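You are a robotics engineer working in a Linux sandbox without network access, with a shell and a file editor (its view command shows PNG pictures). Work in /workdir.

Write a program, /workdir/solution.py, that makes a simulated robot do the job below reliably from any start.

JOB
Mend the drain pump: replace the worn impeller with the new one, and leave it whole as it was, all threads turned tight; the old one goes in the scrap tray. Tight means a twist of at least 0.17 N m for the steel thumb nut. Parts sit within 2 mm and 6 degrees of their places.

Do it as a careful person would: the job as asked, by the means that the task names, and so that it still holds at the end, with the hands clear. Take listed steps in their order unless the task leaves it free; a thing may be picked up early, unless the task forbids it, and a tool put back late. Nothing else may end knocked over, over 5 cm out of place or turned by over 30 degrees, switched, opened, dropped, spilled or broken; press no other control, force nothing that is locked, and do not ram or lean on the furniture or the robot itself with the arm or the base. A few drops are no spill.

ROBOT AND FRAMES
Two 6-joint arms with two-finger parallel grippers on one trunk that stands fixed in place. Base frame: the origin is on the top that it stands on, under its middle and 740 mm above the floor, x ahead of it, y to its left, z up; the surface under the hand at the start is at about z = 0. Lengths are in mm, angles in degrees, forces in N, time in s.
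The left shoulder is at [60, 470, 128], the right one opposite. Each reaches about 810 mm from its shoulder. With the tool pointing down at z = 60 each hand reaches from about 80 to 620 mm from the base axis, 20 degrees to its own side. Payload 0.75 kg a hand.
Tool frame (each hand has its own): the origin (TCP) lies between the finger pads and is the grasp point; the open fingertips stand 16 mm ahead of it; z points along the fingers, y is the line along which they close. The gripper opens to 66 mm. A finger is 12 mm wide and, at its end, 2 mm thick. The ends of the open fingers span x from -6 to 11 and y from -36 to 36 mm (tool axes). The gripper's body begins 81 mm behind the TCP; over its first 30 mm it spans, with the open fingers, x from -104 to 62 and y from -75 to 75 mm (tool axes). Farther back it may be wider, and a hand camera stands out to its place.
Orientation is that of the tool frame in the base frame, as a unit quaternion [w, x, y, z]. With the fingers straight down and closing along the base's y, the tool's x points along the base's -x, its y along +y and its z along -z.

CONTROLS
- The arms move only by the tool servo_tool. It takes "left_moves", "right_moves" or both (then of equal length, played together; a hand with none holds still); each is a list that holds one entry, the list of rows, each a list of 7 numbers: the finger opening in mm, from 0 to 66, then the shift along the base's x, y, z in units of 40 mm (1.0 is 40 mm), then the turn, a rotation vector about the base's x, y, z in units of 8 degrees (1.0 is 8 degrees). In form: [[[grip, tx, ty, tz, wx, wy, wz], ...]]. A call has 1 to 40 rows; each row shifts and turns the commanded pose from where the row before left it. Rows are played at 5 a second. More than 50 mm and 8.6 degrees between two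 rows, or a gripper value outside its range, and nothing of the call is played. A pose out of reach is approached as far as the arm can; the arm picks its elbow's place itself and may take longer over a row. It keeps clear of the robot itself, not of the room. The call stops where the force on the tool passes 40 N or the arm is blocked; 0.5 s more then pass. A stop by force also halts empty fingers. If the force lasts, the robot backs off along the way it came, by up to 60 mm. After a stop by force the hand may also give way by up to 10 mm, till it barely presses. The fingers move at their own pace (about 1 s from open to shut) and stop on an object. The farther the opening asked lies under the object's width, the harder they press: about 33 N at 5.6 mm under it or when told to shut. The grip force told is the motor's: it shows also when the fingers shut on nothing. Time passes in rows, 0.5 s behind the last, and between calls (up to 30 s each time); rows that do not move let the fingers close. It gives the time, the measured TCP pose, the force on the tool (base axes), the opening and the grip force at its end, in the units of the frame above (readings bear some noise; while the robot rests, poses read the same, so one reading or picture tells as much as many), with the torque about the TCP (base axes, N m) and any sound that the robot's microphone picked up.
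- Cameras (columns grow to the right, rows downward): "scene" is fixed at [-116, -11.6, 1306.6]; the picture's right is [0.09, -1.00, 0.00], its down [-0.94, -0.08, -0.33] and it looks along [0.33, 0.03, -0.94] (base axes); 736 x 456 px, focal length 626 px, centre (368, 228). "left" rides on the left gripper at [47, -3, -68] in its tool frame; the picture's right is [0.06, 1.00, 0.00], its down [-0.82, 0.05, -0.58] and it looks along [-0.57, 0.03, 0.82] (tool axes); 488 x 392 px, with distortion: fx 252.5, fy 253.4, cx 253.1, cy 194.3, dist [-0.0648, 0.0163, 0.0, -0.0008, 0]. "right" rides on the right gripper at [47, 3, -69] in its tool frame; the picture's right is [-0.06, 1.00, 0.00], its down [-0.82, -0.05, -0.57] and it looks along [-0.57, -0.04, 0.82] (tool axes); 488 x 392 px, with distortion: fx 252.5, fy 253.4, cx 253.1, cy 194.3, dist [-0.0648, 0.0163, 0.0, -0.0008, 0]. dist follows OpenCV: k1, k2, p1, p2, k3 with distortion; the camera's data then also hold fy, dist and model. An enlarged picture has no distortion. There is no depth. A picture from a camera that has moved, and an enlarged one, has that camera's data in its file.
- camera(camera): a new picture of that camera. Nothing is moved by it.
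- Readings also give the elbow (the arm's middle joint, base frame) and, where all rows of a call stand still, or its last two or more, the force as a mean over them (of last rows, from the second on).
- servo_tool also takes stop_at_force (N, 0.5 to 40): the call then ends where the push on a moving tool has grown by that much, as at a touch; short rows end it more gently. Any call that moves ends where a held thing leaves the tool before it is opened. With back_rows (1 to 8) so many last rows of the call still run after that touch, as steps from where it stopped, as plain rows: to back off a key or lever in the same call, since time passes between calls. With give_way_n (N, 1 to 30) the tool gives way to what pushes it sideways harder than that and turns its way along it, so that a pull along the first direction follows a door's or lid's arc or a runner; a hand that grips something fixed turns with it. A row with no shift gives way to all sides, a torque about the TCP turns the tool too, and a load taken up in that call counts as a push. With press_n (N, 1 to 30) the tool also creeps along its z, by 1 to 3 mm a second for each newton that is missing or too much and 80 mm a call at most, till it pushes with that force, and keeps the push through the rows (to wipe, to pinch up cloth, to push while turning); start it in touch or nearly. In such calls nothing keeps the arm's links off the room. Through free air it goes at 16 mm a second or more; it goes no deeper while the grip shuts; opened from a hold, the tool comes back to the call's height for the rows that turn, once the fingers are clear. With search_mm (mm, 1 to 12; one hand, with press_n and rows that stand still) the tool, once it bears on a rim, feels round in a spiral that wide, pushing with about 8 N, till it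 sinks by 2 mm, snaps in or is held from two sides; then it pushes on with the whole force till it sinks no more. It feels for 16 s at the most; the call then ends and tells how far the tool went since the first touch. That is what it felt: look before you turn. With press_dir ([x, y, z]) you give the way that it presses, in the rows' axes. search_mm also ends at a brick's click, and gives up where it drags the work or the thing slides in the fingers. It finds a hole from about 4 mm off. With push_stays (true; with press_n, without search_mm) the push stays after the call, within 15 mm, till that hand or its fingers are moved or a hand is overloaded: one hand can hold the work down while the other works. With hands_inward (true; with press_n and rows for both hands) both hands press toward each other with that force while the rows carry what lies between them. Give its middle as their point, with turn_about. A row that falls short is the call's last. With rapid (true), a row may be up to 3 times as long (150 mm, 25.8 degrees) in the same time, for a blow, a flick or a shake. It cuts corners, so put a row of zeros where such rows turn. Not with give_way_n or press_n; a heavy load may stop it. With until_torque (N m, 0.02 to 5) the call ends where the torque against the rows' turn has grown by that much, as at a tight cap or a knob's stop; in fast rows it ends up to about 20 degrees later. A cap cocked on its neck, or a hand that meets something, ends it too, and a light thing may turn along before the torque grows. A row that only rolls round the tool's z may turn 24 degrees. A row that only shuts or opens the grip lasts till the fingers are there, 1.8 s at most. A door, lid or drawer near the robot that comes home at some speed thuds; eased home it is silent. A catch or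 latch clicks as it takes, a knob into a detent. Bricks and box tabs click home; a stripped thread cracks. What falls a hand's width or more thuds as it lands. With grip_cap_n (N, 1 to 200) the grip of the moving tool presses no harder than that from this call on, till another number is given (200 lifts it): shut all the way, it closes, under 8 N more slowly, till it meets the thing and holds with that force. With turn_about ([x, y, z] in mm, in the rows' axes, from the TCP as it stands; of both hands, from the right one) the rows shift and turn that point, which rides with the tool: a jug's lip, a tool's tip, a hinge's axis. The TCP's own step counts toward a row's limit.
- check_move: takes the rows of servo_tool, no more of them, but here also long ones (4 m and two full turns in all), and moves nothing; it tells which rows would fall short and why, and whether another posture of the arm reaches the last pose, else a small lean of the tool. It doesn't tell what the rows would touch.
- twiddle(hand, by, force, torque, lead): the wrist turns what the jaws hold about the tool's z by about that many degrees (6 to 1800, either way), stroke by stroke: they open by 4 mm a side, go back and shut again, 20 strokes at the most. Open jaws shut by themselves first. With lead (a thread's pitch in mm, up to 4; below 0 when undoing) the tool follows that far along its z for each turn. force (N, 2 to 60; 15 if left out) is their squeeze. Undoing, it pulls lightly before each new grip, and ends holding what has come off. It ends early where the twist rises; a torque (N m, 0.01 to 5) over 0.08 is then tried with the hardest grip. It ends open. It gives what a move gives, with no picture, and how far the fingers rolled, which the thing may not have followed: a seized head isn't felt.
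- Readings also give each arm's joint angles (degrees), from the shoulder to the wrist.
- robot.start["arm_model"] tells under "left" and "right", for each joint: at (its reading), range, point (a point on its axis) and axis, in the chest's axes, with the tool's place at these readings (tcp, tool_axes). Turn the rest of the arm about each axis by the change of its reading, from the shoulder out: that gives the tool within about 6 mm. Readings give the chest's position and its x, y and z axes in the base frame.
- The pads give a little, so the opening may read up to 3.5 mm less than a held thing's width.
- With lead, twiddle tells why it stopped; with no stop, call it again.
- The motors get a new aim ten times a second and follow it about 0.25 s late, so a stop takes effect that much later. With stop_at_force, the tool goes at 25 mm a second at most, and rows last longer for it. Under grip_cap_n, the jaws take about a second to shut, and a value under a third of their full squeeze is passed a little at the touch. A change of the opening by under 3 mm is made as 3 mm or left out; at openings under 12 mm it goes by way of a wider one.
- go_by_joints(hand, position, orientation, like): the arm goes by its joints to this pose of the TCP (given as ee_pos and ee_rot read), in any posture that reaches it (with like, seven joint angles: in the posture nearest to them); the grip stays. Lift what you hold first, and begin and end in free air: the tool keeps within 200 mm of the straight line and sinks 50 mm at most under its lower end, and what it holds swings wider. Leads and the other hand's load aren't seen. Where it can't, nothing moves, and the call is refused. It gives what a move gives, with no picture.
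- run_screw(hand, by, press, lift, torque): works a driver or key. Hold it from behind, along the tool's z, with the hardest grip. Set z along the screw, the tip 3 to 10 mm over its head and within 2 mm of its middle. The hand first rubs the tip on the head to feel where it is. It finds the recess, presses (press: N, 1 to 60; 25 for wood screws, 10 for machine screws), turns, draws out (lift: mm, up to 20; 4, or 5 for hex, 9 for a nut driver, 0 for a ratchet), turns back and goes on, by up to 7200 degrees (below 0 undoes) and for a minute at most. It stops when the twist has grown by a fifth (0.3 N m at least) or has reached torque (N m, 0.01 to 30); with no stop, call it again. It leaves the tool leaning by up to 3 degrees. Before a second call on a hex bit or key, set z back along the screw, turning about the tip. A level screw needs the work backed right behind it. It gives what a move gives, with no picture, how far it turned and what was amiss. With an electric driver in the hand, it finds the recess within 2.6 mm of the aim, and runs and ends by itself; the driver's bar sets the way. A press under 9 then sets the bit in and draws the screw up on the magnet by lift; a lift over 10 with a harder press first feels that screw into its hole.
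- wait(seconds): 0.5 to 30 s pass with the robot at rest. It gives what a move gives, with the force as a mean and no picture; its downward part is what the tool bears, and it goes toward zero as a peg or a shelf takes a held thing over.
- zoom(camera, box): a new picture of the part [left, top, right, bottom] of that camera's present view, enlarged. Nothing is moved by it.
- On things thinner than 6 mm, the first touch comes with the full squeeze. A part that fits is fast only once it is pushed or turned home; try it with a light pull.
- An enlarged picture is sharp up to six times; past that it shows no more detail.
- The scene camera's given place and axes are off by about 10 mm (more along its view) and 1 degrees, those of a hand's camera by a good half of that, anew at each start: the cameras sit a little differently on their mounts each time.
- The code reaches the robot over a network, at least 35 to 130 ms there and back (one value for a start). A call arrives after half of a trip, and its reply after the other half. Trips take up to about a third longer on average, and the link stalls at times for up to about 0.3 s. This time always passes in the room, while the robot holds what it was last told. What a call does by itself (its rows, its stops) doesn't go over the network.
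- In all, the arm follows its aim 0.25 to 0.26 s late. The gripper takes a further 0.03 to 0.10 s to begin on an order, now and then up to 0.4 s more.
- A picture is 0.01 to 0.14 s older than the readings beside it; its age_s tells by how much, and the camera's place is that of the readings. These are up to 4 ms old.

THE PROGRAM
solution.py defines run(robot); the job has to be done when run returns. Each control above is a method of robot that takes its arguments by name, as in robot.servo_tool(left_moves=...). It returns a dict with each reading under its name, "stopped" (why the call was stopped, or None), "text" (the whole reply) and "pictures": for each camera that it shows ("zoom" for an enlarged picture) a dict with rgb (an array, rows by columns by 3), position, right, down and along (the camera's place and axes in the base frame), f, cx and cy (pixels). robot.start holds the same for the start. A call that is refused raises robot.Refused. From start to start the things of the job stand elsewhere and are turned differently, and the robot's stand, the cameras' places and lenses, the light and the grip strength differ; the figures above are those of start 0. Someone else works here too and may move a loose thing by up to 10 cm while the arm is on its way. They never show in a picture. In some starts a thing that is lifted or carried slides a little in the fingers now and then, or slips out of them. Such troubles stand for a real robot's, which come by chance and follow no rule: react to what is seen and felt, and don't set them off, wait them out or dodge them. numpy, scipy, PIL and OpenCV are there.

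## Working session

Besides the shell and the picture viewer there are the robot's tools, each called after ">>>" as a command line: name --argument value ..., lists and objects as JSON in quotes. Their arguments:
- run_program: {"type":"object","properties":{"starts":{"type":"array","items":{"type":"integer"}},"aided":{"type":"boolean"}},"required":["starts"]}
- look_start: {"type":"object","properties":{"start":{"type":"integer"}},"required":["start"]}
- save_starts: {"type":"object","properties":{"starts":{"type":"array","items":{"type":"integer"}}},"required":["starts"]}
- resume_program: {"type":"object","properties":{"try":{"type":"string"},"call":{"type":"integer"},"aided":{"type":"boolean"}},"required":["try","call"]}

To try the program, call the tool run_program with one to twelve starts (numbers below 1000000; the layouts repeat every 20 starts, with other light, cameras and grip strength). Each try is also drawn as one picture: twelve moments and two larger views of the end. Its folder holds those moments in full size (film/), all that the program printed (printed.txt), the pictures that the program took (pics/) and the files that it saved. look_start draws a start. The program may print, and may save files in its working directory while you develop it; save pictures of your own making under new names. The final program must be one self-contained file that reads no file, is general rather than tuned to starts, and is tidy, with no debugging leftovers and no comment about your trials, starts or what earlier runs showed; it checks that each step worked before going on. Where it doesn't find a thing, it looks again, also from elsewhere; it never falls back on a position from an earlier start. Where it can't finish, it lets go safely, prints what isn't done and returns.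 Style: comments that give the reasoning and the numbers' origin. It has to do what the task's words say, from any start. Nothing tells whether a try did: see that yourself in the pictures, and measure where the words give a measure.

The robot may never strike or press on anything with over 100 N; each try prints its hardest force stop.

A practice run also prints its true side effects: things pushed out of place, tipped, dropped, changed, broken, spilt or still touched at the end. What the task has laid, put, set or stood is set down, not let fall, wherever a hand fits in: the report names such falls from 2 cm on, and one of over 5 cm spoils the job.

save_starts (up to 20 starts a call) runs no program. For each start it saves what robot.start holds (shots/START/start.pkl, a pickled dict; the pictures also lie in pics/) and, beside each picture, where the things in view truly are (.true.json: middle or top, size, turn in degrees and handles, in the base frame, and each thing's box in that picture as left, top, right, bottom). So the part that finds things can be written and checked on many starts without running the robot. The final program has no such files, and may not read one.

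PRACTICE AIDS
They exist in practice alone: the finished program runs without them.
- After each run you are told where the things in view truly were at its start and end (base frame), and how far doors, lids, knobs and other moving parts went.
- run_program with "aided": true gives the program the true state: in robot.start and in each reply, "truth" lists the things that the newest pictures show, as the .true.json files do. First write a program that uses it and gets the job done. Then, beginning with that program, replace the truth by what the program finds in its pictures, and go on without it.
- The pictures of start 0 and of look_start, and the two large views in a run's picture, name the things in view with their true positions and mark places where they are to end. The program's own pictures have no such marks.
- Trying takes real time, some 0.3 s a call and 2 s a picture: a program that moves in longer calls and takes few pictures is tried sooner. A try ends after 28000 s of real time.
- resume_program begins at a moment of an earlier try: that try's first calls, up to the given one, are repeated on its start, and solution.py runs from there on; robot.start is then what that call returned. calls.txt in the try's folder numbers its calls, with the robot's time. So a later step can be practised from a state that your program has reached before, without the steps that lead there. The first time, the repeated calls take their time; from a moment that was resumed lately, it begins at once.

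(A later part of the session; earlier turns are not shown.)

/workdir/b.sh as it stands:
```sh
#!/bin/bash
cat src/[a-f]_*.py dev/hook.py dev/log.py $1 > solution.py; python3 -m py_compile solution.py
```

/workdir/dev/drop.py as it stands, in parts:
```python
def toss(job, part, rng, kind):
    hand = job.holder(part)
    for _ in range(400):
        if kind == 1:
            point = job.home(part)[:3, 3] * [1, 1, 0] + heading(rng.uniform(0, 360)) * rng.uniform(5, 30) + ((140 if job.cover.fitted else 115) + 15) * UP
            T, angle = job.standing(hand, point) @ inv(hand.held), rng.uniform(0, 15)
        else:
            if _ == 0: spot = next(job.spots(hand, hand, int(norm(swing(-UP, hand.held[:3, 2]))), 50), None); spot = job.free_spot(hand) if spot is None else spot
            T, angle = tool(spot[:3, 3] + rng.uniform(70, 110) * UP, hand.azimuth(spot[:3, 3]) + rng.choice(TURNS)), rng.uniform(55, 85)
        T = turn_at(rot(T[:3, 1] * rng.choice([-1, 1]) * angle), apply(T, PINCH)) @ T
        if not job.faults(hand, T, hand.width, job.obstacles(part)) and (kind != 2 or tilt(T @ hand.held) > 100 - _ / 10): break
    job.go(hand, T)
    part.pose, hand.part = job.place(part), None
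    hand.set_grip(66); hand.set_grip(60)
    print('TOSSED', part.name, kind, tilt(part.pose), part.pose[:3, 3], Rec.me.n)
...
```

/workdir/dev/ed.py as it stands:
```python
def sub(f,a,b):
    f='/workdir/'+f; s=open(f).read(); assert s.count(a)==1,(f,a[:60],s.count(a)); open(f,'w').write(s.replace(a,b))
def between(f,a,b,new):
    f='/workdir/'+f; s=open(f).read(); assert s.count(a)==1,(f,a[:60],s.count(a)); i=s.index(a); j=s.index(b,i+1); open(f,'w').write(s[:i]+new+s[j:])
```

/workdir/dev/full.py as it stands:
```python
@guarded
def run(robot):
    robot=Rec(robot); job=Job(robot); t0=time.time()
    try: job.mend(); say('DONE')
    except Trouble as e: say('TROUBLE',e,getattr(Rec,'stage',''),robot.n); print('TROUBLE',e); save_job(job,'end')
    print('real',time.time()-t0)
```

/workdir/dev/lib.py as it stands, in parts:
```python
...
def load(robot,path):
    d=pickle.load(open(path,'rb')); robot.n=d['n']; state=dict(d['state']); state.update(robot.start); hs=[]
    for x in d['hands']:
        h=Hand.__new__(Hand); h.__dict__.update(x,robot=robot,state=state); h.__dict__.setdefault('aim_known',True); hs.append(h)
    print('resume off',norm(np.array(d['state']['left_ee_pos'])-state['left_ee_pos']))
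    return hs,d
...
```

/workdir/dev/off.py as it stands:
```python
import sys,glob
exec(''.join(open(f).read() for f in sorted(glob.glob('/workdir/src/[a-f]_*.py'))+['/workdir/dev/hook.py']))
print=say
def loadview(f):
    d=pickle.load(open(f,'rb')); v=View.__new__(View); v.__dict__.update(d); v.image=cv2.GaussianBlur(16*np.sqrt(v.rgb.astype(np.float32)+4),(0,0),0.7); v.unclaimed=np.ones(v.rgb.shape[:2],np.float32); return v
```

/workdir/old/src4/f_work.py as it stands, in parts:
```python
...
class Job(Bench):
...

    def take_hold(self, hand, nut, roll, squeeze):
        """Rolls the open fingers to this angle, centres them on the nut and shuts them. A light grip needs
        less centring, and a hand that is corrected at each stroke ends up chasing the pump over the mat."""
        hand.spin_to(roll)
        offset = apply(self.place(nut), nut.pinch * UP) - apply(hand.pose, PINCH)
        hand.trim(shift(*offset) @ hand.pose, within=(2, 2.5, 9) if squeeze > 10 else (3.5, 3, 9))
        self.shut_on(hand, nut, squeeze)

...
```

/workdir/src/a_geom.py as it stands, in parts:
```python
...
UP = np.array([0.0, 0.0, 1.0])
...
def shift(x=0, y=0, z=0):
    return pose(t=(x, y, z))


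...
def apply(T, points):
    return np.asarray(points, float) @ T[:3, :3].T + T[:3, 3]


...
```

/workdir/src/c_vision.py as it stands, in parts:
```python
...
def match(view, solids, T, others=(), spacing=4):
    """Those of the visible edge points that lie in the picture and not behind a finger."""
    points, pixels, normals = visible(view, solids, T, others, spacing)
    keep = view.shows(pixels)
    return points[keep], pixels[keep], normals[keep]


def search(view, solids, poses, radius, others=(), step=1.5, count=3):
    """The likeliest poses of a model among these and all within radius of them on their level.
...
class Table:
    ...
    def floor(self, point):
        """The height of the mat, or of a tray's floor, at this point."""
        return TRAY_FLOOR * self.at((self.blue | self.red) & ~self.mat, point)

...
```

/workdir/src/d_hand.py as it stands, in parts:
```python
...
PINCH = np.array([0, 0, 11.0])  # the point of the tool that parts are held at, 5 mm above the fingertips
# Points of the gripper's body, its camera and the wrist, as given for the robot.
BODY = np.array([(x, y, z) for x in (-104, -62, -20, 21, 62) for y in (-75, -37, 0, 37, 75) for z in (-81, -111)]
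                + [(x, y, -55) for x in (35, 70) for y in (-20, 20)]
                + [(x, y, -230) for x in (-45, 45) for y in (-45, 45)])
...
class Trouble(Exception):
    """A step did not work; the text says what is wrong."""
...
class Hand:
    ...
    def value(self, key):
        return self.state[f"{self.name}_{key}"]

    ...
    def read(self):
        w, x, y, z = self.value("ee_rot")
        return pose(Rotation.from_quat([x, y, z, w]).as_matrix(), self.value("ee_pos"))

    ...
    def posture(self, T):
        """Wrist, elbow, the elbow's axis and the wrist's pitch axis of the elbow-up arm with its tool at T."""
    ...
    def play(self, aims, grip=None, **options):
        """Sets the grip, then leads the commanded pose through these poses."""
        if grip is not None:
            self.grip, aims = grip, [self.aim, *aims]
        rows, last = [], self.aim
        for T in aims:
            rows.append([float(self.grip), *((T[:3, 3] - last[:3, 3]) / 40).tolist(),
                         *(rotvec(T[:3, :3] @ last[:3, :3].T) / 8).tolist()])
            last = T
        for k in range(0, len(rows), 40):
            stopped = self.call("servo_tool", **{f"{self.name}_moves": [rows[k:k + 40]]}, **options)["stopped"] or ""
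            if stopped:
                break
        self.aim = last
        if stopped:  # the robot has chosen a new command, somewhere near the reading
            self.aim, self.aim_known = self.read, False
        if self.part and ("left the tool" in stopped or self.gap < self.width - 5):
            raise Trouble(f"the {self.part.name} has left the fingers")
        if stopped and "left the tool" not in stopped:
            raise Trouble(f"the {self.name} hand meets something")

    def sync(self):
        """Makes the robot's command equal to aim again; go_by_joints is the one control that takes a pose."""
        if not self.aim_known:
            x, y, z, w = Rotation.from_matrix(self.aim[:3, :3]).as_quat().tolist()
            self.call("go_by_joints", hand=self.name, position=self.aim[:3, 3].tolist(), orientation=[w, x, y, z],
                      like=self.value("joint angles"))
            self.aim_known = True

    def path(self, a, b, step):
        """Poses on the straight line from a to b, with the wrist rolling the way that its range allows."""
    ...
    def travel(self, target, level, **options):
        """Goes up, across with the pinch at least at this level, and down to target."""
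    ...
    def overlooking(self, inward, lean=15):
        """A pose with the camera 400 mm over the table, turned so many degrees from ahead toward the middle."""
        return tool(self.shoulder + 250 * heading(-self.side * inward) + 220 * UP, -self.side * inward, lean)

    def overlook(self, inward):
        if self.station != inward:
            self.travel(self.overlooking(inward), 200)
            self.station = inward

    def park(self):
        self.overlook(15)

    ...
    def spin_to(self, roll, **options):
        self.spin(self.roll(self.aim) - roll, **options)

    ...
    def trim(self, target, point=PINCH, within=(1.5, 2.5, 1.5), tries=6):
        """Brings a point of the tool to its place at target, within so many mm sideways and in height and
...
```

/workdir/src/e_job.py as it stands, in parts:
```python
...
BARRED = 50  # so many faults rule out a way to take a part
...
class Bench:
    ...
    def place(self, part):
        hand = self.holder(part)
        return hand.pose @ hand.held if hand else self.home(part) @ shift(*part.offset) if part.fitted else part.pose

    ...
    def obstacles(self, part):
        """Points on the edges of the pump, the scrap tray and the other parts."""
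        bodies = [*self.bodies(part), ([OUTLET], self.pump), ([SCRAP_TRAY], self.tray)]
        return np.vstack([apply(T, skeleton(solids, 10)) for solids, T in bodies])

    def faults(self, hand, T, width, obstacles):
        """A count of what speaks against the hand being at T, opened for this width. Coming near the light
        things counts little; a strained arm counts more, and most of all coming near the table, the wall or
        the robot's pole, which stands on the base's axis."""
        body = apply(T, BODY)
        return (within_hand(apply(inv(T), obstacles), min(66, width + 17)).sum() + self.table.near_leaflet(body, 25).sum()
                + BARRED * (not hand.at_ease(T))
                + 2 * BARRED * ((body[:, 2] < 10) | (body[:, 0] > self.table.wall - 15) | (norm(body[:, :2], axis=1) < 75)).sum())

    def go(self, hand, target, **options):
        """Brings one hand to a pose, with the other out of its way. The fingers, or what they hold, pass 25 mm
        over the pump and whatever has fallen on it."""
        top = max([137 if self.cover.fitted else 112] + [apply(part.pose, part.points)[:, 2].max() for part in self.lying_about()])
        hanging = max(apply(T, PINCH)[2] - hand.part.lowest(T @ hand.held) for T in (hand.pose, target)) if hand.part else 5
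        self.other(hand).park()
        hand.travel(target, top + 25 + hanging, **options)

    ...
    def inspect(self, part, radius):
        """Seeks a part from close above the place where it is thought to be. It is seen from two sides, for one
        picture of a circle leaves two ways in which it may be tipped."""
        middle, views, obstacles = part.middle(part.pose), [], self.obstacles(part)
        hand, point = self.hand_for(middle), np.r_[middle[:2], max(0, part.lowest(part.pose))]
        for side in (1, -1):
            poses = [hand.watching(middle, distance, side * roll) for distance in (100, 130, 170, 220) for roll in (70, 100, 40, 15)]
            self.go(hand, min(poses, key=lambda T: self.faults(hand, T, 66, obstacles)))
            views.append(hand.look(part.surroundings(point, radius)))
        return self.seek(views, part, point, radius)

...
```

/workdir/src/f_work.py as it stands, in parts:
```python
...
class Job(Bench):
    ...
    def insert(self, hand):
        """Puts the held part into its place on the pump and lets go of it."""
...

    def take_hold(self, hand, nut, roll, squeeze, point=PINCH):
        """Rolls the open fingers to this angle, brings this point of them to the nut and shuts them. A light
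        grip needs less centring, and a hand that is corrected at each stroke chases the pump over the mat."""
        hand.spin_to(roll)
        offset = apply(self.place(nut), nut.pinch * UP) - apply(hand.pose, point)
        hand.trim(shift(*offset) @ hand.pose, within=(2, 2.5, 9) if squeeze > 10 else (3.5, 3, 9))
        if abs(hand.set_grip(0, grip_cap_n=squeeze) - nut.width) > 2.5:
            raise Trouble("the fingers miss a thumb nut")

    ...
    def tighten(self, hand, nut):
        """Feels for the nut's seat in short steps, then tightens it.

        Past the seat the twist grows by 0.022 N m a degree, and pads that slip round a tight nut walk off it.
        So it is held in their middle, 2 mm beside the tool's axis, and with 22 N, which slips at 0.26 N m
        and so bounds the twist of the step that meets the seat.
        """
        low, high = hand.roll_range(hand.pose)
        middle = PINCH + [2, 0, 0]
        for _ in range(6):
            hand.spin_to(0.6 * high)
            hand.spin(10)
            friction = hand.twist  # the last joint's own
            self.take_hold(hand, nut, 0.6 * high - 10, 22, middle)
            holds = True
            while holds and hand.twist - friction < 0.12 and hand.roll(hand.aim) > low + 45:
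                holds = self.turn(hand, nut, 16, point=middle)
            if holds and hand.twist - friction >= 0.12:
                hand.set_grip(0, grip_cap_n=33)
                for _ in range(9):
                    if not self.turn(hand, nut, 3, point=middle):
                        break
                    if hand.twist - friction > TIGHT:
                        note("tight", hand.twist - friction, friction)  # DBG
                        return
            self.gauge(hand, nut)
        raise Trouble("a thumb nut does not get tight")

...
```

View /workdir/m1.png

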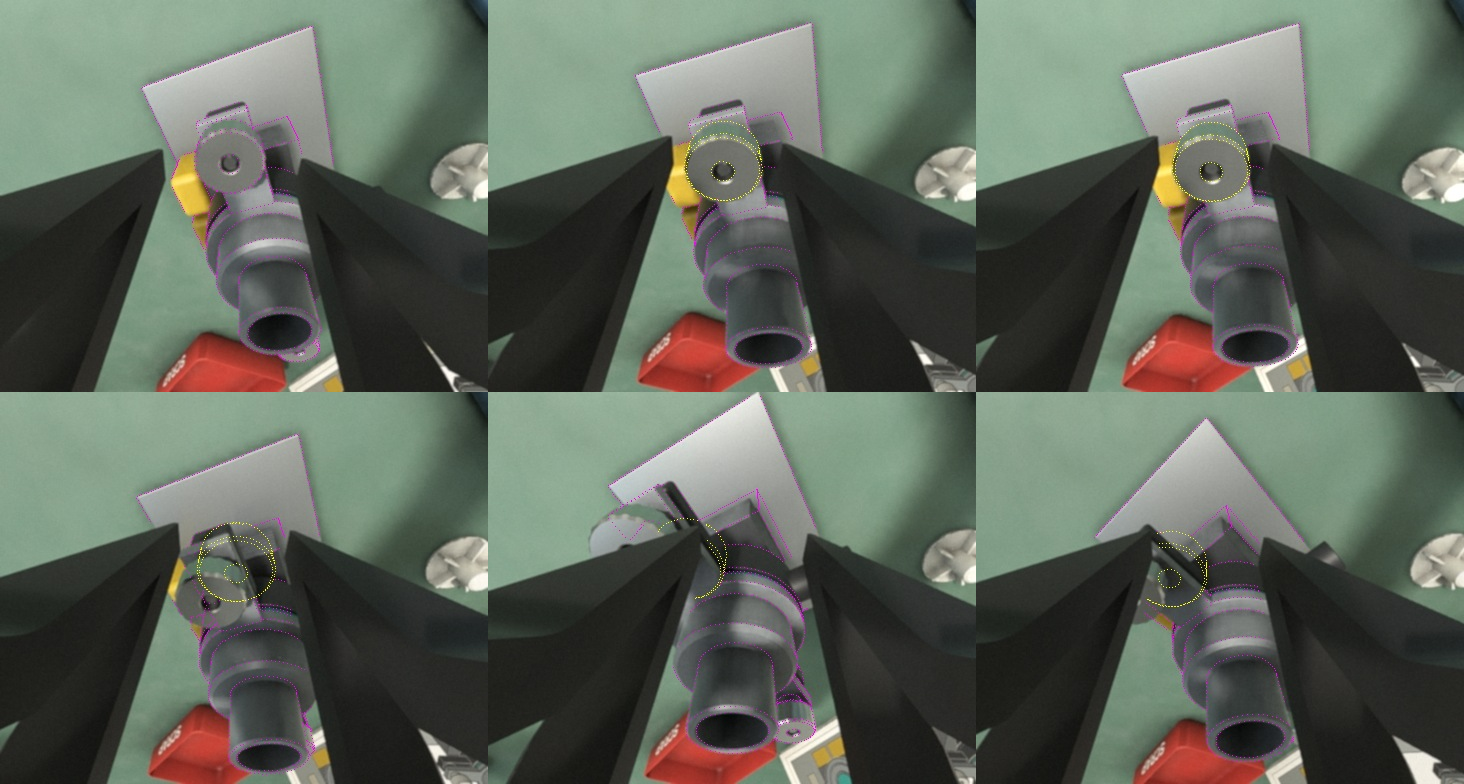

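```bash
cd /workdir && grep -c "left the tool" runs/03[0-2]_*/log.txt | tr '\n' ' '; cat > /tmp/e.py <<'E'
import sys; sys.path.insert(0,'/workdir/dev')
from ed import *
sub('src/d_hand.py','''        if stopped and "left the tool" not in stopped:
            raise Trouble(f"the {self.name} hand meets something")''','''        if stopped:
            raise Trouble(f"the {self.name} hand is stopped: {stopped}")''')
sub('src/d_hand.py','''    def sync(self):''','''    def sync(self, like=None):''')
sub('src/d_hand.py','''like=self.value("joint angles"))''','''like=like or self.value("joint angles"))''')
sub('src/d_hand.py','''            self.travel(self.overlooking(inward), 200)
''','''            self.travel(self.overlooking(inward), 200)
            if abs(self.value("joint angles")[4]) > 90:  # the forearm has rolled over; up here it can swing back
                self.aim_known = False
                self.sync(like=self.robot.start[f"{self.name}_joint angles"])
''')
sub('src/d_hand.py','''# Points of the gripper's body''','''PAD = PINCH + [2, 0, 0]  # the middle of the pads, which reach from x = -4 to 9 there
# Points of the gripper's body''')
between('src/f_work.py','    def take_hold(','        hand.trim(shift(*offset)','''    def take_hold(self, hand, nut, roll, squeeze):
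        """Rolls the open fingers to this angle and shuts them with the nut well inside the pads, for at their edge
        it would be squeezed out. A light grip needs less centring, and a hand that is corrected at each stroke
        chases the pump over the mat."""
        hand.spin_to(roll)
        offset = apply(self.place(nut), nut.pinch * UP) - apply(hand.pose, PAD)
''')
sub('src/f_work.py','''        So it is held in their middle, 2 mm beside the tool's axis, and with 22 N, which slips at 0.26 N m
        and so bounds the twist of the step that meets the seat.''','''        So it is turned about their middle, and held with 22 N, which slips at 0.26 N m and so bounds the
        twist of the step that meets the seat.''')
sub('src/f_work.py','''        middle = PINCH + [2, 0, 0]
''','')
sub('src/f_work.py','10, 22, middle)','10, 22)')
sub('src/f_work.py','16, point=middle)','16, point=PAD)')
sub('src/f_work.py','3, point=middle)','3, point=PAD)')
sub('src/e_job.py','''        body = apply(T, BODY)
        return (''','''        body = apply(T, BODY)
        low = body[:, 2] < 10 + 3 * self.table.floor(body)  # the parts tray's rim is 16 mm high
        return (''')
sub('src/e_job.py','((body[:, 2] < 10) | (body[:, 0]','(low | (body[:, 0]')
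sub('src/e_job.py','''            self.go(hand, min(poses, key=lambda T: self.faults(hand, T, 66, obstacles)))''','''            faults = [self.faults(hand, T, 66, obstacles) for T in poses]
            if min(faults) >= BARRED:
                continue
            self.go(hand, poses[np.argmin(faults)])''')
sub('dev/drop.py',"if not job.faults(hand, T, hand.width, job.obstacles(part)) and","if not job.faults(hand, T, hand.width, job.obstacles(part)) and abs(hand.posture(T)[3] @ hand.posture(T)[2]) > 0.5 and")
E
python3 /tmp/e.py; grep -n "joint angles" runs/036_start3/calls.txt | head -2; python3 - <<'E'
import pickle
s=pickle.load(open('/workdir/shots/3/start.pkl','rb')); print(type(s['left_joint angles']),s['left_joint angles'],[ (a,r) for a,r in zip(s['arm_model']['left']['at'],s['arm_model']['left']['range'])])
exec(open('/workdir/dev/off.py').read())
d=pickle.load(open('/workdir/runs/036_start3/ck_end.pkl','rb')); print(d['state']['left_joint angles'],d['state']['right_joint angles'])
E
./b.sh dev/full.py
```

```text
runs/030_start0/log.txt:0 runs/030_start10/log.txt:0 runs/030_start13/log.txt:0 runs/030_start15/log.txt:0 runs/030_start3/log.txt:0 runs/030_start7/log.txt:0 runs/031_start1/log.txt:1 runs/031_start10/log.txt:1 runs/031_start11/log.txt:2 runs/031_start2/log.txt:0 runs/031_start4/log.txt:0 runs/031_start9/log.txt:0 runs/032_start12/log.txt:0 runs/032_start13/log.txt:0 runs/032_start15/log.txt:0 runs/032_start16/log.txt:0 runs/032_start17/log.txt:2 runs/032_start18/log.txt:0 runs/032_start19/log.txt:0 runs/032_start5/log.txt:0 <class 'list'> [49.5, 2.4, 0.0, 78.2, 0.1, 100.5, 49.2] [(49.48, [-175.0, 175.0]), (2.39, [-104.0, 70.0]), (0.01, [0.0, 0.0]), (78.19, [2.0, 178.0]), (0.05, [-175.0, 175.0]), (100.53, [-105.0, 126.0]), (49.16, [-175.0, 175.0])]
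[51.0, 24.1, 0.0, 1.8, 2.1, 126.9, 0.6] [82.2, 59.5, 0.0, 18.7, -2.8, 122.5, -52.0]
```

```bash
cd /workdir && grep -h "out of reach" runs/03[12]_*/log.txt runs/036_start{5,12,18}/log.txt | sed 's/.*(row [0-9]*: //; s/;.*//' | sort | uniq -c; cat > /tmp/e.py <<'E'
import sys; sys.path.insert(0,'/workdir/dev')
from ed import *
sub('src/d_hand.py','''            if abs(self.value("joint angles")[4]) > 90:  # the forearm has rolled over; up here it can swing back
''','''            elbow, forearm = self.value("joint angles")[3:5]
            if elbow < 30 or abs(forearm) > 90:  # one has snapped over on the way; up here it can swing back
''')
E
python3 /tmp/e.py; ./b.sh dev/full.py; cp -r src old/src8
```

```text
      2 joint 5 at its end (1 is at the shoulder)
      6 the arm is stretched
      1 the arm would meet the robot's body
```

>>> run_program --starts '[21,22,23,24,25,26,27,28,29,30]' --aided true

```text
start 21: the program ran to its end; ended at 960 s after 691 calls; force stops 0; side effects: none; picture: runs/037_start21/film.png
truly, at the start (base frame, mm): pump motor middle [185.0, -84.0, 56.0], turned -98.0 degrees; new impeller middle [310.0, 265.0, 18.0], turned -90.0 degrees; pump cover middle [182.0, -84.0, 113.0], turned -98.0 degrees; steel thumb nut middle [190.0, -25.0, 103.0], turned -98.0 degrees; steel thumb nut middle [174.0, -143.0, 103.0], turned -98.0 degrees; scrap tray top [298.0, -265.0, 4.0], turned -94.0 degrees; scrap tray middle [298.0, -265.0, 18.0], turned -94.0 degrees; pump parts tray middle [300.0, 325.0, 8.0], turned -90.0 degrees; pump leaflet middle [530.0, -114.0, 133.0], turned -84.0 degrees
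truly, at the end (base frame, mm): pump motor middle [190.0, -108.0, 56.0], turned -102.0 degrees; new impeller middle [186.0, -108.0, 82.0], turned -115.0 degrees; pump cover middle [186.0, -108.0, 113.0], turned -102.0 degrees; steel thumb nut middle [199.0, -49.0, 103.0], turned -74.0 degrees; steel thumb nut middle [174.0, -166.0, 103.0], turned -4.0 degrees; worn impeller middle [294.0, -264.0, 18.0], turned -129.0 degrees; scrap tray top [298.0, -265.0, 4.0], turned -94.0 degrees; pump parts tray middle [300.0, 325.0, 8.0], turned -90.0 degrees; scrap tray middle [298.0, -265.0, 18.0], turned -94.0 degrees
DONE

start 22: the program ran to its end; ended at 1416 s after 838 calls; force stops 2, the hardest at 43 N; side effects: scrap tray was pushed out of place; picture: runs/037_start22/film.png
truly, at the start (base frame, mm): pump motor middle [370.0, 9.0, 56.0], turned -125.0 degrees; new impeller middle [357.0, 299.0, 18.0], turned -83.0 degrees; lint strainer middle [367.0, 11.0, 95.0], turned -125.0 degrees; pump cover middle [367.0, 11.0, 113.0], turned -125.0 degrees; steel thumb nut middle [402.0, 60.0, 103.0], turned -125.0 degrees; steel thumb nut middle [332.0, -38.0, 103.0], turned -125.0 degrees; scrap tray top [418.0, -198.0, 4.0], turned -92.0 degrees; scrap tray middle [418.0, -198.0, 18.0], turned -92.0 degrees; pump leaflet middle [605.0, 37.0, 133.0], turned -91.0 degrees; pump parts tray middle [339.0, 357.0, 8.0], turned -83.0 degrees
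truly, at the end (base frame, mm): pump motor middle [366.0, 11.0, 56.0], turned -120.0 degrees; lint strainer middle [363.0, 12.0, 95.0], turned -120.0 degrees; pump cover middle [363.0, 12.0, 113.0], turned 60.0 degrees; steel thumb nut middle [393.0, 65.0, 103.0], turned -44.0 degrees; steel thumb nut middle [495.0, -280.0, 12.0], turned -21.0 degrees; worn impeller middle [259.0, -120.0, 18.0], turned 38.0 degrees; scrap tray top [239.0, -121.0, 4.0], turned 106.0 degrees; scrap tray middle [239.0, -121.0, 18.0], turned 106.0 degrees; pump leaflet middle [605.0, 37.0, 133.0], turned -91.0 degrees; pump parts tray middle [339.0, 357.0, 8.0], turned -83.0 degrees
MISHAP 366 the cover has left the fingers do>put_on>insert>go>travel>move>play
MISHAP 466 the thumb nut has left the fingers do>screw_on>put_on>insert>go>travel>move>play
MISHAP 603 the thumb nut has left the fingers do>screw_on>put_on>insert>go>travel>move>play
MISHAP 638 the thumb nut has left the fingers do>screw_on>put_on>fetch>put_down>go>travel>move>play
MISHAP 694 the right hand is stopped: stopped in row 1 (right hand): the force on the tool passed its limit at
MISHAP 729 the right hand is stopped: stopped in row 1 (right hand): the force on the tool passed its limit at
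MISHAP 784 the thumb nut is not where it was do>screw_on>put_on>fetch>take>reach_for>see
MISHAP 811 the thumb nut is not where it was do>screw_on>put_on>fetch>take>reach_for>see
MISHAP 838 the thumb nut is not where it was do>screw_on>put_on>fetch>take>reach_for>see
TROUBLE the thumb nut is not where it was (10, 'screw_on', 'thumb nut') 838

start 23: the program ran to its end; ended at 793 s after 556 calls; force stops 0; side effects: none; picture: runs/037_start23/film.png
truly, at the start (base frame, mm): pump motor middle [328.0, 103.0, 56.0], turned -115.0 degrees; new impeller middle [329.0, 341.0, 18.0], turned -94.0 degrees; lint strainer middle [324.0, 105.0, 95.0], turned -115.0 degrees; pump cover middle [324.0, 105.0, 113.0], turned -115.0 degrees; steel thumb nut middle [350.0, 159.0, 103.0], turned -115.0 degrees; steel thumb nut middle [299.0, 51.0, 103.0], turned -115.0 degrees; scrap tray top [405.0, -217.0, 4.0], turned -109.0 degrees; scrap tray middle [405.0, -217.0, 18.0], turned -109.0 degrees; pump leaflet middle [606.0, 119.0, 133.0], turned -95.0 degrees; pump parts tray middle [324.0, 401.0, 8.0], turned -94.0 degrees
truly, at the end (base frame, mm): pump motor middle [319.0, 115.0, 56.0], turned -118.0 degrees; new impeller middle [315.0, 117.0, 82.0], turned -131.0 degrees; pump cover middle [315.0, 117.0, 113.0], turned -118.0 degrees; steel thumb nut middle [344.0, 170.0, 103.0], turned -1.0 degrees; steel thumb nut middle [287.0, 64.0, 103.0], turned -22.0 degrees; worn impeller middle [404.0, -220.0, 18.0], turned 178.0 degrees; scrap tray top [405.0, -217.0, 4.0], turned -109.0 degrees; pump parts tray middle [324.0, 401.0, 8.0], turned -94.0 degrees; scrap tray middle [405.0, -217.0, 18.0], turned -109.0 degrees
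DONE

start 24: the program ran to its end; ended at 930 s after 667 calls; force stops 0; side effects: none; picture: runs/037_start24/film.png
truly, at the start (base frame, mm): pump motor middle [338.0, -33.0, 56.0], turned -42.0 degrees; new impeller middle [345.0, 230.0, 18.0], turned -70.0 degrees; lint strainer middle [336.0, -35.0, 95.0], turned -42.0 degrees; pump cover middle [336.0, -35.0, 113.0], turned -42.0 degrees; steel thumb nut middle [291.0, 5.0, 103.0], turned -42.0 degrees; steel thumb nut middle [381.0, -75.0, 103.0], turned -42.0 degrees; scrap tray top [373.0, -282.0, 4.0], turned -75.0 degrees; scrap tray middle [373.0, -282.0, 18.0], turned -75.0 degrees; pump leaflet middle [612.0, -52.0, 133.0], turned -89.0 degrees; pump parts tray middle [315.0, 283.0, 8.0], turned -70.0 degrees
truly, at the end (base frame, mm): pump motor middle [332.0, -40.0, 56.0], turned -42.0 degrees; lint strainer middle [329.0, -43.0, 95.0], turned -42.0 degrees; pump cover middle [330.0, -44.0, 113.0], turned -42.0 degrees; steel thumb nut middle [285.0, -3.0, 103.0], turned 48.0 degrees; steel thumb nut middle [374.0, -83.0, 103.0], turned 18.0 degrees; worn impeller middle [374.0, -281.0, 18.0], turned -68.0 degrees; scrap tray top [373.0, -282.0, 4.0], turned -75.0 degrees; scrap tray middle [373.0, -282.0, 18.0], turned -75.0 degrees; pump parts tray middle [315.0, 283.0, 8.0], turned -70.0 degrees
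MISHAP 392 the thumb nut is not where it was do>screw_on>put_on>fetch>take>reach_for>see
DONE

start 25: the program ran to its end; ended at 843 s after 620 calls; force stops 0; side effects: none; picture: runs/037_start25/film.png
truly, at the start (base frame, mm): pump motor middle [298.0, -28.0, 56.0], turned -102.0 degrees; new impeller middle [322.0, 297.0, 18.0], turned -93.0 degrees; lint strainer middle [295.0, -27.0, 95.0], turned -102.0 degrees; pump cover middle [295.0, -27.0, 113.0], turned -102.0 degrees; steel thumb nut middle [307.0, 32.0, 103.0], turned -102.0 degrees; steel thumb nut middle [283.0, -86.0, 103.0], turned -102.0 degrees; scrap tray top [338.0, -268.0, 4.0], turned -98.0 degrees; scrap tray middle [338.0, -268.0, 18.0], turned -98.0 degrees; pump leaflet middle [594.0, 105.0, 133.0], turned -92.0 degrees; pump parts tray middle [316.0, 357.0, 8.0], turned -93.0 degrees
truly, at the end (base frame, mm): pump motor middle [293.0, -28.0, 56.0], turned -101.0 degrees; new impeller middle [289.0, -28.0, 82.0], turned -152.0 degrees; pump cover middle [289.0, -28.0, 113.0], turned -101.0 degrees; steel thumb nut middle [300.0, 31.0, 103.0], turned -38.0 degrees; steel thumb nut middle [278.0, -87.0, 103.0], turned -8.0 degrees; worn impeller middle [340.0, -266.0, 18.0], turned -127.0 degrees; scrap tray top [338.0, -268.0, 4.0], turned -98.0 degrees; pump parts tray middle [316.0, 357.0, 8.0], turned -93.0 degrees; scrap tray middle [338.0, -268.0, 18.0], turned -98.0 degrees
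DONE

start 26: the program ran to its end; ended at 816 s after 551 calls; force stops 0; side effects: none; picture: runs/037_start26/film.png
truly, at the start (base frame, mm): pump motor middle [322.0, 83.0, 56.0], turned -99.0 degrees; new impeller middle [366.0, 278.0, 18.0], turned -88.0 degrees; lint strainer middle [319.0, 84.0, 95.0], turned -99.0 degrees; pump cover middle [319.0, 84.0, 113.0], turned -99.0 degrees; steel thumb nut middle [328.0, 143.0, 103.0], turned -99.0 degrees; steel thumb nut middle [309.0, 25.0, 103.0], turned -99.0 degrees; scrap tray top [321.0, -227.0, 4.0], turned -63.0 degrees; scrap tray middle [321.0, -227.0, 18.0], turned -63.0 degrees; pump leaflet middle [595.0, -46.0, 133.0], turned -96.0 degrees; pump parts tray middle [354.0, 338.0, 8.0], turned -88.0 degrees
truly, at the end (base frame, mm): pump motor middle [306.0, 88.0, 56.0], turned -107.0 degrees; new impeller middle [303.0, 89.0, 82.0], turned -119.0 degrees; lint strainer middle [303.0, 89.0, 95.0], turned -108.0 degrees; pump cover middle [303.0, 90.0, 113.0], turned 73.0 degrees; steel thumb nut middle [320.0, 146.0, 103.0], turned 10.0 degrees; steel thumb nut middle [286.0, 31.0, 103.0], turned 12.0 degrees; worn impeller middle [319.0, -230.0, 18.0], turned -161.0 degrees; scrap tray top [321.0, -227.0, 4.0], turned -63.0 degrees; pump parts tray middle [354.0, 338.0, 8.0], turned -88.0 degrees; scrap tray middle [321.0, -227.0, 18.0], turned -63.0 degrees
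DONE

start 27: the program ran to its end; ended at 900 s after 649 calls; force stops 0; side effects: none; picture: runs/037_start27/film.png
truly, at the start (base frame, mm): pump motor middle [379.0, -62.0, 56.0], turned -45.0 degrees; new impeller middle [348.0, 277.0, 18.0], turned -98.0 degrees; lint strainer middle [376.0, -65.0, 95.0], turned -45.0 degrees; pump cover middle [376.0, -65.0, 113.0], turned -45.0 degrees; steel thumb nut middle [334.0, -23.0, 103.0], turned -45.0 degrees; steel thumb nut middle [419.0, -107.0, 103.0], turned -45.0 degrees; scrap tray top [417.0, -266.0, 4.0], turned -100.0 degrees; scrap tray middle [417.0, -266.0, 18.0], turned -100.0 degrees; pump leaflet middle [627.0, 4.0, 133.0], turned -90.0 degrees; pump parts tray middle [346.0, 337.0, 8.0], turned -98.0 degrees
truly, at the end (base frame, mm): pump motor middle [348.0, -114.0, 56.0], turned -43.0 degrees; new impeller middle [346.0, -116.0, 82.0], turned -158.0 degrees; lint strainer middle [346.0, -116.0, 95.0], turned -44.0 degrees; pump cover middle [345.0, -116.0, 113.0], turned -43.0 degrees; steel thumb nut middle [302.0, -75.0, 103.0], turned 59.0 degrees; steel thumb nut middle [390.0, -157.0, 103.0], turned -50.0 degrees; worn impeller middle [407.0, -282.0, 18.0], turned -59.0 degrees; scrap tray top [413.0, -286.0, 4.0], turned -90.0 degrees; pump parts tray middle [346.0, 337.0, 8.0], turned -98.0 degrees; scrap tray middle [413.0, -286.0, 18.0], turned -90.0 degrees
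DONE

start 28: the program ran to its end; ended at 958 s after 660 calls; force stops 0; side effects: none; picture: runs/037_start28/film.png
truly, at the start (base frame, mm): pump motor middle [249.0, 21.0, 56.0], turned -123.0 degrees; new impeller middle [339.0, 292.0, 18.0], turned -80.0 degrees; lint strainer middle [246.0, 23.0, 95.0], turned -123.0 degrees; pump cover middle [246.0, 23.0, 113.0], turned -123.0 degrees; steel thumb nut middle [278.0, 73.0, 103.0], turned -123.0 degrees; steel thumb nut middle [214.0, -28.0, 103.0], turned -123.0 degrees; scrap tray top [308.0, -229.0, 4.0], turned -67.0 degrees; scrap tray middle [308.0, -229.0, 18.0], turned -67.0 degrees; pump leaflet middle [540.0, -78.0, 133.0], turned -100.0 degrees; pump parts tray middle [320.0, 349.0, 8.0], turned -80.0 degrees
truly, at the end (base frame, mm): pump motor middle [214.0, 25.0, 56.0], turned -140.0 degrees; lint strainer middle [211.0, 28.0, 95.0], turned -56.0 degrees; pump cover middle [211.0, 29.0, 113.0], turned -140.0 degrees; steel thumb nut middle [257.0, 66.0, 103.0], turned -26.0 degrees; steel thumb nut middle [166.0, -11.0, 103.0], turned -99.0 degrees; worn impeller middle [301.0, -229.0, 18.0], turned -107.0 degrees; scrap tray top [308.0, -229.0, 4.0], turned -67.0 degrees; pump parts tray middle [320.0, 349.0, 8.0], turned -80.0 degrees; scrap tray middle [308.0, -229.0, 18.0], turned -67.0 degrees
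MISHAP 295 the strainer is not where it was do>put_on>fetch>take>reach_for>see
DONE

start 29: the program ran to its end; ended at 791 s after 548 calls; force stops 0; side effects: none; picture: runs/037_start29/film.png
truly, at the start (base frame, mm): pump motor middle [312.0, 50.0, 56.0], turned -109.0 degrees; new impeller middle [307.0, 282.0, 18.0], turned -90.0 degrees; lint strainer middle [308.0, 51.0, 95.0], turned -109.0 degrees; pump cover middle [308.0, 51.0, 113.0], turned -109.0 degrees; steel thumb nut middle [328.0, 108.0, 103.0], turned -109.0 degrees; steel thumb nut middle [289.0, -5.0, 103.0], turned -109.0 degrees; scrap tray top [262.0, -210.0, 4.0], turned -99.0 degrees; scrap tray middle [262.0, -210.0, 18.0], turned -99.0 degrees; pump leaflet middle [558.0, -10.0, 133.0], turned -86.0 degrees; pump parts tray middle [297.0, 342.0, 8.0], turned -90.0 degrees
truly, at the end (base frame, mm): pump motor middle [304.0, 54.0, 56.0], turned -110.0 degrees; new impeller middle [300.0, 55.0, 82.0], turned -117.0 degrees; lint strainer middle [300.0, 56.0, 95.0], turned -134.0 degrees; pump cover middle [300.0, 56.0, 113.0], turned 70.0 degrees; steel thumb nut middle [321.0, 111.0, 103.0], turned 20.0 degrees; steel thumb nut middle [279.0, -1.0, 103.0], turned -44.0 degrees; worn impeller middle [262.0, -214.0, 18.0], turned 170.0 degrees; scrap tray top [262.0, -210.0, 4.0], turned -99.0 degrees; pump parts tray middle [297.0, 342.0, 8.0], turned -90.0 degrees; scrap tray middle [262.0, -210.0, 18.0], turned -99.0 degrees
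DONE

start 30: the program ran to its end; ended at 900 s after 643 calls; force stops 1, the hardest at 41 N; side effects: none; picture: runs/037_start30/film.png
truly, at the start (base frame, mm): pump motor middle [284.0, -50.0, 56.0], turned -132.0 degrees; new impeller middle [345.0, 240.0, 18.0], turned -101.0 degrees; lint strainer middle [282.0, -47.0, 95.0], turned -132.0 degrees; pump cover middle [282.0, -47.0, 113.0], turned -132.0 degrees; steel thumb nut middle [321.0, -2.0, 103.0], turned -132.0 degrees; steel thumb nut middle [242.0, -92.0, 103.0], turned -132.0 degrees; scrap tray top [356.0, -347.0, 4.0], turned -88.0 degrees; scrap tray middle [356.0, -347.0, 18.0], turned -88.0 degrees; pump leaflet middle [546.0, -95.0, 133.0], turned -90.0 degrees; pump parts tray middle [346.0, 301.0, 8.0], turned -101.0 degrees
truly, at the end (base frame, mm): pump motor middle [282.0, -65.0, 56.0], turned -137.0 degrees; new impeller middle [279.0, -62.0, 82.0], turned -123.0 degrees; pump cover middle [279.0, -63.0, 113.0], turned -137.0 degrees; steel thumb nut middle [323.0, -21.0, 103.0], turned 179.0 degrees; steel thumb nut middle [236.0, -103.0, 103.0], turned -34.0 degrees; worn impeller middle [353.0, -345.0, 18.0], turned -83.0 degrees; scrap tray top [357.0, -347.0, 4.0], turned -88.0 degrees; scrap tray middle [357.0, -347.0, 18.0], turned -88.0 degrees; pump parts tray middle [346.0, 301.0, 8.0], turned -101.0 degrees
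MISHAP 296 the pump is not where it was do>put_on>insert>see_pump
MISHAP 301 the right hand is stopped: stopped in row 7 (right hand): the force on the tool passed its limit at
DONE
```

```bash
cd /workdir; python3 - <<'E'
import re,glob,numpy as np
for r in sorted(glob.glob('/workdir/runs/032_*'))+sorted(glob.glob('/workdir/runs/037_*')):
    st=None; out={}
    for l in open(r+'/log.txt'):
        m=re.match(r'=== STAGE (\d+)',l)
        if m: st=int(m[1])
        m=re.search(r'TRUTH pump motor \[(.*)\] -> \[(.*)\]',l)
        if m:
            a,b=(np.array(x.split(),float) for x in m.groups()); out[st]=out.get(st,0)+np.array([*(b-a)[:2],(b-a)[3]])
    print(r[-11:],' '.join('s%s:%d/%d'%(k,np.hypot(*v[:2]),v[2]) for k,v in out.items()))
E
```

```text
032_start12 
032_start13 s9:4/-1
032_start15 s1:5/2 s10:4/-1
032_start16 s2:7/-2 s10:4/-1
032_start17 s2:23/14 s9:4/1
032_start18 
032_start19 
/032_start5 
037_start21 s1:4/-1 s2:6/0 s9:4/-1 s10:9/-2
037_start22 s9:4/4
037_start23 s2:11/-4 s9:8/3
037_start24 s2:5/2 s10:5/-1
037_start25 s1:4/4 s2:4/-2
037_start26 s2:4/-2 s9:4/1 s10:9/-6
037_start27 s1:9/6 s2:19/-10 s9:28/15 s10:22/-8
037_start28 s2:5/-1 s9:5/0 s10:23/-13
037_start29 s2:4/1 s10:5/-2
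037_start30 s1:6/-3 s2:5/-1 s10:5/-1
```

```bash
cd /workdir && sed -n '/STAGE 9/,/STAGE 10/p' runs/037_start27/log.txt | grep -v "TRUE\|CKPT\| ease\|held\|loose" | cut -c1-95 | sed 's/thumb nut//; s/  */ /g' | head -70; echo; awk '$1>=283 && $1<=345 || /^MISHAP|^   \[/' runs/037_start30/log.txt | grep -v " tray \|TRUE" | cut -c1-190 | sed 's/  */ /g'
```

```text
=== STAGE 9 screw_on 373 560
373 560 grasp right 0 0 23 0.0 0.0
379 567 trim 3 [ 1.27 1.1 -1.35] [ 0.97 -0.69 -0.19]
383 570 trim 2 [ 0.77 -0.38 1.06] [-0.11 -0.71 -0.36]
388 576 pump 0.8 [-0.42 -0.4 -0.22] [ 0.09 -0.32 0. ]
401 586 lined 11 19.72 [ 0.77 -0.73 0. ] [-0.11 0.03 -0.12] [2.1 4. 0.3]
407 TRUTH pump motor [370. -83. 56. -49. 0.] -> [365. -86. 56. -46. 0.]
410 597 pump 0.82 [-3.26 -1.19 0.16] [-0.06 0.03 2.48]
410 597 fitted 0.92 [0.12 0.32 6.04] 0.39
410 597 grasp right 0 0 23 0.0 0.0
412 599 pump 0.83 [ 0.21 -0.18 -0.45] [-0.01 0.08 0.26]
414 600 pump 0.79 [-0.29 0.3 0.02] [ 0.04 -0.07 -0.25]
417 603 trim 2 [0.7 0.62 2.42] [ 0.88 -0.57 -0.32]
419 604 pump 0.77 [ 0.01 -0.1 0.28] [-0.07 -0.01 -0.18]
419 604 fitted 0.93 [0.09 0.29 5.72] 0.42
423 609 trim 3 [-0.52 0.86 2.42] [ 0.65 -0.38 -0.52]
425 TRUTH pump motor [365. -86. 56. -46. 0.] -> [361. -85. 56. -45. 0.]
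425 614 turn 330 22.9 0.05 [-0.9 -1. 0.5]
427 617 pump 0.78 [-3.51 0.79 0.31] [-0.02 -0.02 1.29]
427 617 fitted 0.94 [0.22 0.29 4.92] 0.27
430 621 trim 2 [-2.68 1.13 2.3 ] [ 0.3 -0.14 -0.3 ]
432 TRUTH pump motor [361. -85. 56. -45. 0.] -> [357. -86. 56. -42. 0.]
432 626 turn 330 22.9 0.06 [-3.5 -4.3 -0.6]
434 628 pump 0.74 [-4.17 -0.52 0.13] [-0.01 -0.04 2.64]
434 628 fitted 0.91 [0.31 0.29 3.96] 0.22
437 633 trim 2 [-2.19 0.22 2.13] [ 0.25 -0.3 -0.55]
439 639 turn 330 22.9 0.1 [-0.6 0.6 3. ]
441 641 pump 0.75 [-3.59 -0.08 -0.22] [-0. 0.04 1.77]
441 641 fitted 0.92 [0.23 0.27 3. ] 0.31
444 646 trim 2 [-1.84 -0.61 1.42] [ 0.39 -0.07 -0.26]
446 TRUTH pump motor [357. -86. 56. -42. 0.] -> [350. -87. 56. -39. 0.]
446 651 turn 330 22.9 0.05 [-0.3 -0.3 2.7]
448 654 pump 0.77 [-3.17 -0.6 -0.17] [ 0.06 -0.08 1.99]
448 654 fitted 0.92 [0.22 0.29 2.05] 0.41
450 658 trim 1 [-3.22 -0.93 2.74] [ 0.46 -0.2 -0.41]
452 663 turn 330 22.9 0.03 [-0.2 0.6 1.8]
454 665 pump 0.78 [-3.01 -0.4 0.08] [-0.02 0. 1.5 ]
454 665 fitted 0.9 [0.27 0.2 1.21] 0.34
457 670 trim 2 [-2.35 0.57 1.72] [ 0.3 -0.15 -0.57]
459 TRUTH pump motor [350. -87. 56. -39. 0.] -> [342. -89. 56. -34. 0.]
459 674 turn 218.95 22.9 0.07 [-0.8 -2.8 0.3]
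461 676 pump 0.78 [-4.32 -1.84 0.39] [ 0.16 -0.16 3.2 ]
461 676 fitted 0.9 [0.37 0.28 0.4 ] 0.5
466 681 trim 2 [-1.07 -0.97 0.2 ] [-0.02 0.15 -0.05]
468 684 turn 16 22.9 0.09 [-0.7 -0.4 -1.4]
469 685 turn 16 22.9 0.1 [ 0.3 0.4 -1.2]
470 686 turn 16 22.9 0.05 [-1.7 -2.4 -0.6]
471 687 turn 16 22.9 0.11 [-1.7 -4.8 -2.1]
472 688 turn 16 22.9 0.11 [-0.1 -0.9 0.4]
473 689 turn 16 22.9 0.07 [-0.2 -0.9 0.1]
474 690 turn 16 22.9 0.05 [ 0.7 -2.3 -0.1]
475 691 turn 16 22.9 0.07 [-0.2 -2.1 1.1]
476 692 turn 16 22.9 0.06 [0.9 0.4 1.6]
477 693 turn 16 22.9 0.06 [ 0.1 -0.1 -0.4]
478 694 turn 16 22.9 0.06 [ 1. -0.1 -0.4]
479 695 turn 16 22.9 0.09 [2.3 1.4 2. ]
480 696 turn 16 22.9 0.08 [ 0. -0.9 -0.1]
481 697 turn 16 22.9 0.06 [0.4 0.5 1.9]
483 699 pump 0.78 [-1.85 -0.87 -0.06] [-0.14 0.11 1.3 ]
483 699 fitted 0.9 [ 0.26 0.2 -0.01] 0.38
488 704 trim 2 [-1.51 0.04 -0.82] [-0.04 0.03 0.12]
490 707 turn 16 22.9 0.09 [ 0.2 0. -1.2]
491 708 turn 16 22.9 0.07 [ 0.4 -0.8 0.1]
492 709 turn 16 22.6 0.12 [ 1.1 -1.3 -0.1]
493 710 turn 16 22.6 0.26 [-1.5 -4.2 0.6]
495 712 turn 3 22.2 0.35 [-1.7 -4.5 0.6]
495 712 tight 0.32 0.04
497 713 pump 0.77 [-1.48 -0.88 0.09] [-0.11 0.04 0.76]
497 713 fitted 0.9 [ 0.26 0.17 -0.27] 0.29
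=== STAGE 10 screw_on 498 715

 [284 servo_tool] right hand out of reach, approached as far as the arm can: row 18 (row 18: the arm is stretched; short by 3.0 mm and 0.0 degrees)
285 437 loose new impeller 0.9 [254.14 81.9 3.54] [-1.02 -2.41 2.77] 0.2
289 441 trim 3 [ 0.91 0.94 -2.66] [-0.74 0.4 -0.28]
290 441 loose new impeller 0.82 [253.44 81.51 2.22] [-0.7 -0.39 -1.31] 0.3
294 445 held 0.75 [-1.41 0.16 11.83] [ 0.06 0.81 -0. ]
 [295 servo_tool] right hand out of reach, approached as far as the arm can: row 5 (row 5: the arm is stretched; short by 12.0 mm and 1.0 degrees)
296 447 pump 0.23 [-2.11 23.9 0.06] [ 0.03 0.01 -13.83]
MISHAP 296 the pump is not where it was do>put_on>insert>see_pump
296 447 spot [ 368. -112. 0.] 0 25 0.81 135.64 right True
 [297 servo_tool] right hand out of reach, approached as far as the arm can: row 1 (row 1: the arm is stretched; short by 15.0 mm and 0.0 degrees)
298 448 held 0.85 [-0.25 0.11 11.15] [-0.45 -0.17 0. ]
 [301 servo_tool] stopped in row 7 (right hand): the force on the tool passed its limit at 41 N (the readings are from after the stop); the commanded pose is now the measured one
MISHAP 301 the right hand is stopped: stopped in row 7 (right hand): the force on the tool passed its limit at 41 N (the readings are from after the stop); the commanded pose is now the meas
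301 455 spot [ 368. -112. 0.] 0 25 0.49 135.36 right True
304 458 held 0.7 [-0.6 0.49 5.22] [-0.16 -1.64 0. ]
305 459 down 7.57 [ 0.6 -0.2 0.9]
306 460 down 5.15 [ 1.8 -0.3 10.3]
309 464 loose new impeller 0.75 [ 369.06 -115.75 0.45] [-1.63 -1.7 0.45] 0.08
314 475 found 0.85 [277.41 -59.88 30.04] [278.56 -61.45 -1.29] -136.41 0.13
322 485 plan [ 354. -352. 0.] ['right', 'right', 'right', 'right', 'right', 'right']
324 489 pump 0.86 [-1.23 1.06 -0.27] [-0.14 -0.01 0.1 ]
324 489 fitted new impeller 0.38 [-0.01 0. 17.82] 0.04
327 491 seek new impeller [ 365.22 -118.06 0. ] [ 368.45 -116.86 15.1 ] 0.86 0.24 123 [(0, 120), (130, 70), (130, 60), (175, 60), (175, 50)]
331 500 seek new impeller [ 368.45 -116.86 0.95] [ 368.89 -117.22 15.61] 1.35 0.28 213 [(0, 210), (0, 160), (0, 140), (10, 100), (125, -10)]
331 500 seek new impeller [ 368.45 -116.86 0.95] [ 368.89 -117.22 15.61] 1.35 0.28 213 [(0, 210), (0, 160), (0, 140), (10, 100), (125, -10)]
331 500 grasp right 0 0 15 135.0 0.0
333 509 loose new impeller 0.93 [ 369.21 -115.86 1.47] [0.32 1.36 0. ] 0.26
335 511 trim 1 [1.74 0.14 1.85] [ 0.61 -0.47 -0.05]
336 511 loose new impeller 0.8 [ 369.31 -115.67 0.4 ] [ 0.1 0.19 -1.07] 0.02
338 513 trim 1 [ 0.25 -0.19 0.6 ] [ 0.26 -0.49 -0.07]
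341 515 held 0.72 [-0.73 -0.08 10.79] [ 0.31 -0.43 0. ]
343 521 pump 0.84 [-0.39 -0.06 0.31] [ 0.16 -0.07 0.08]
344 521 held 0.75 [ 0.12 -0. 11.49] [ 0.37 1.57 -0. ]
```

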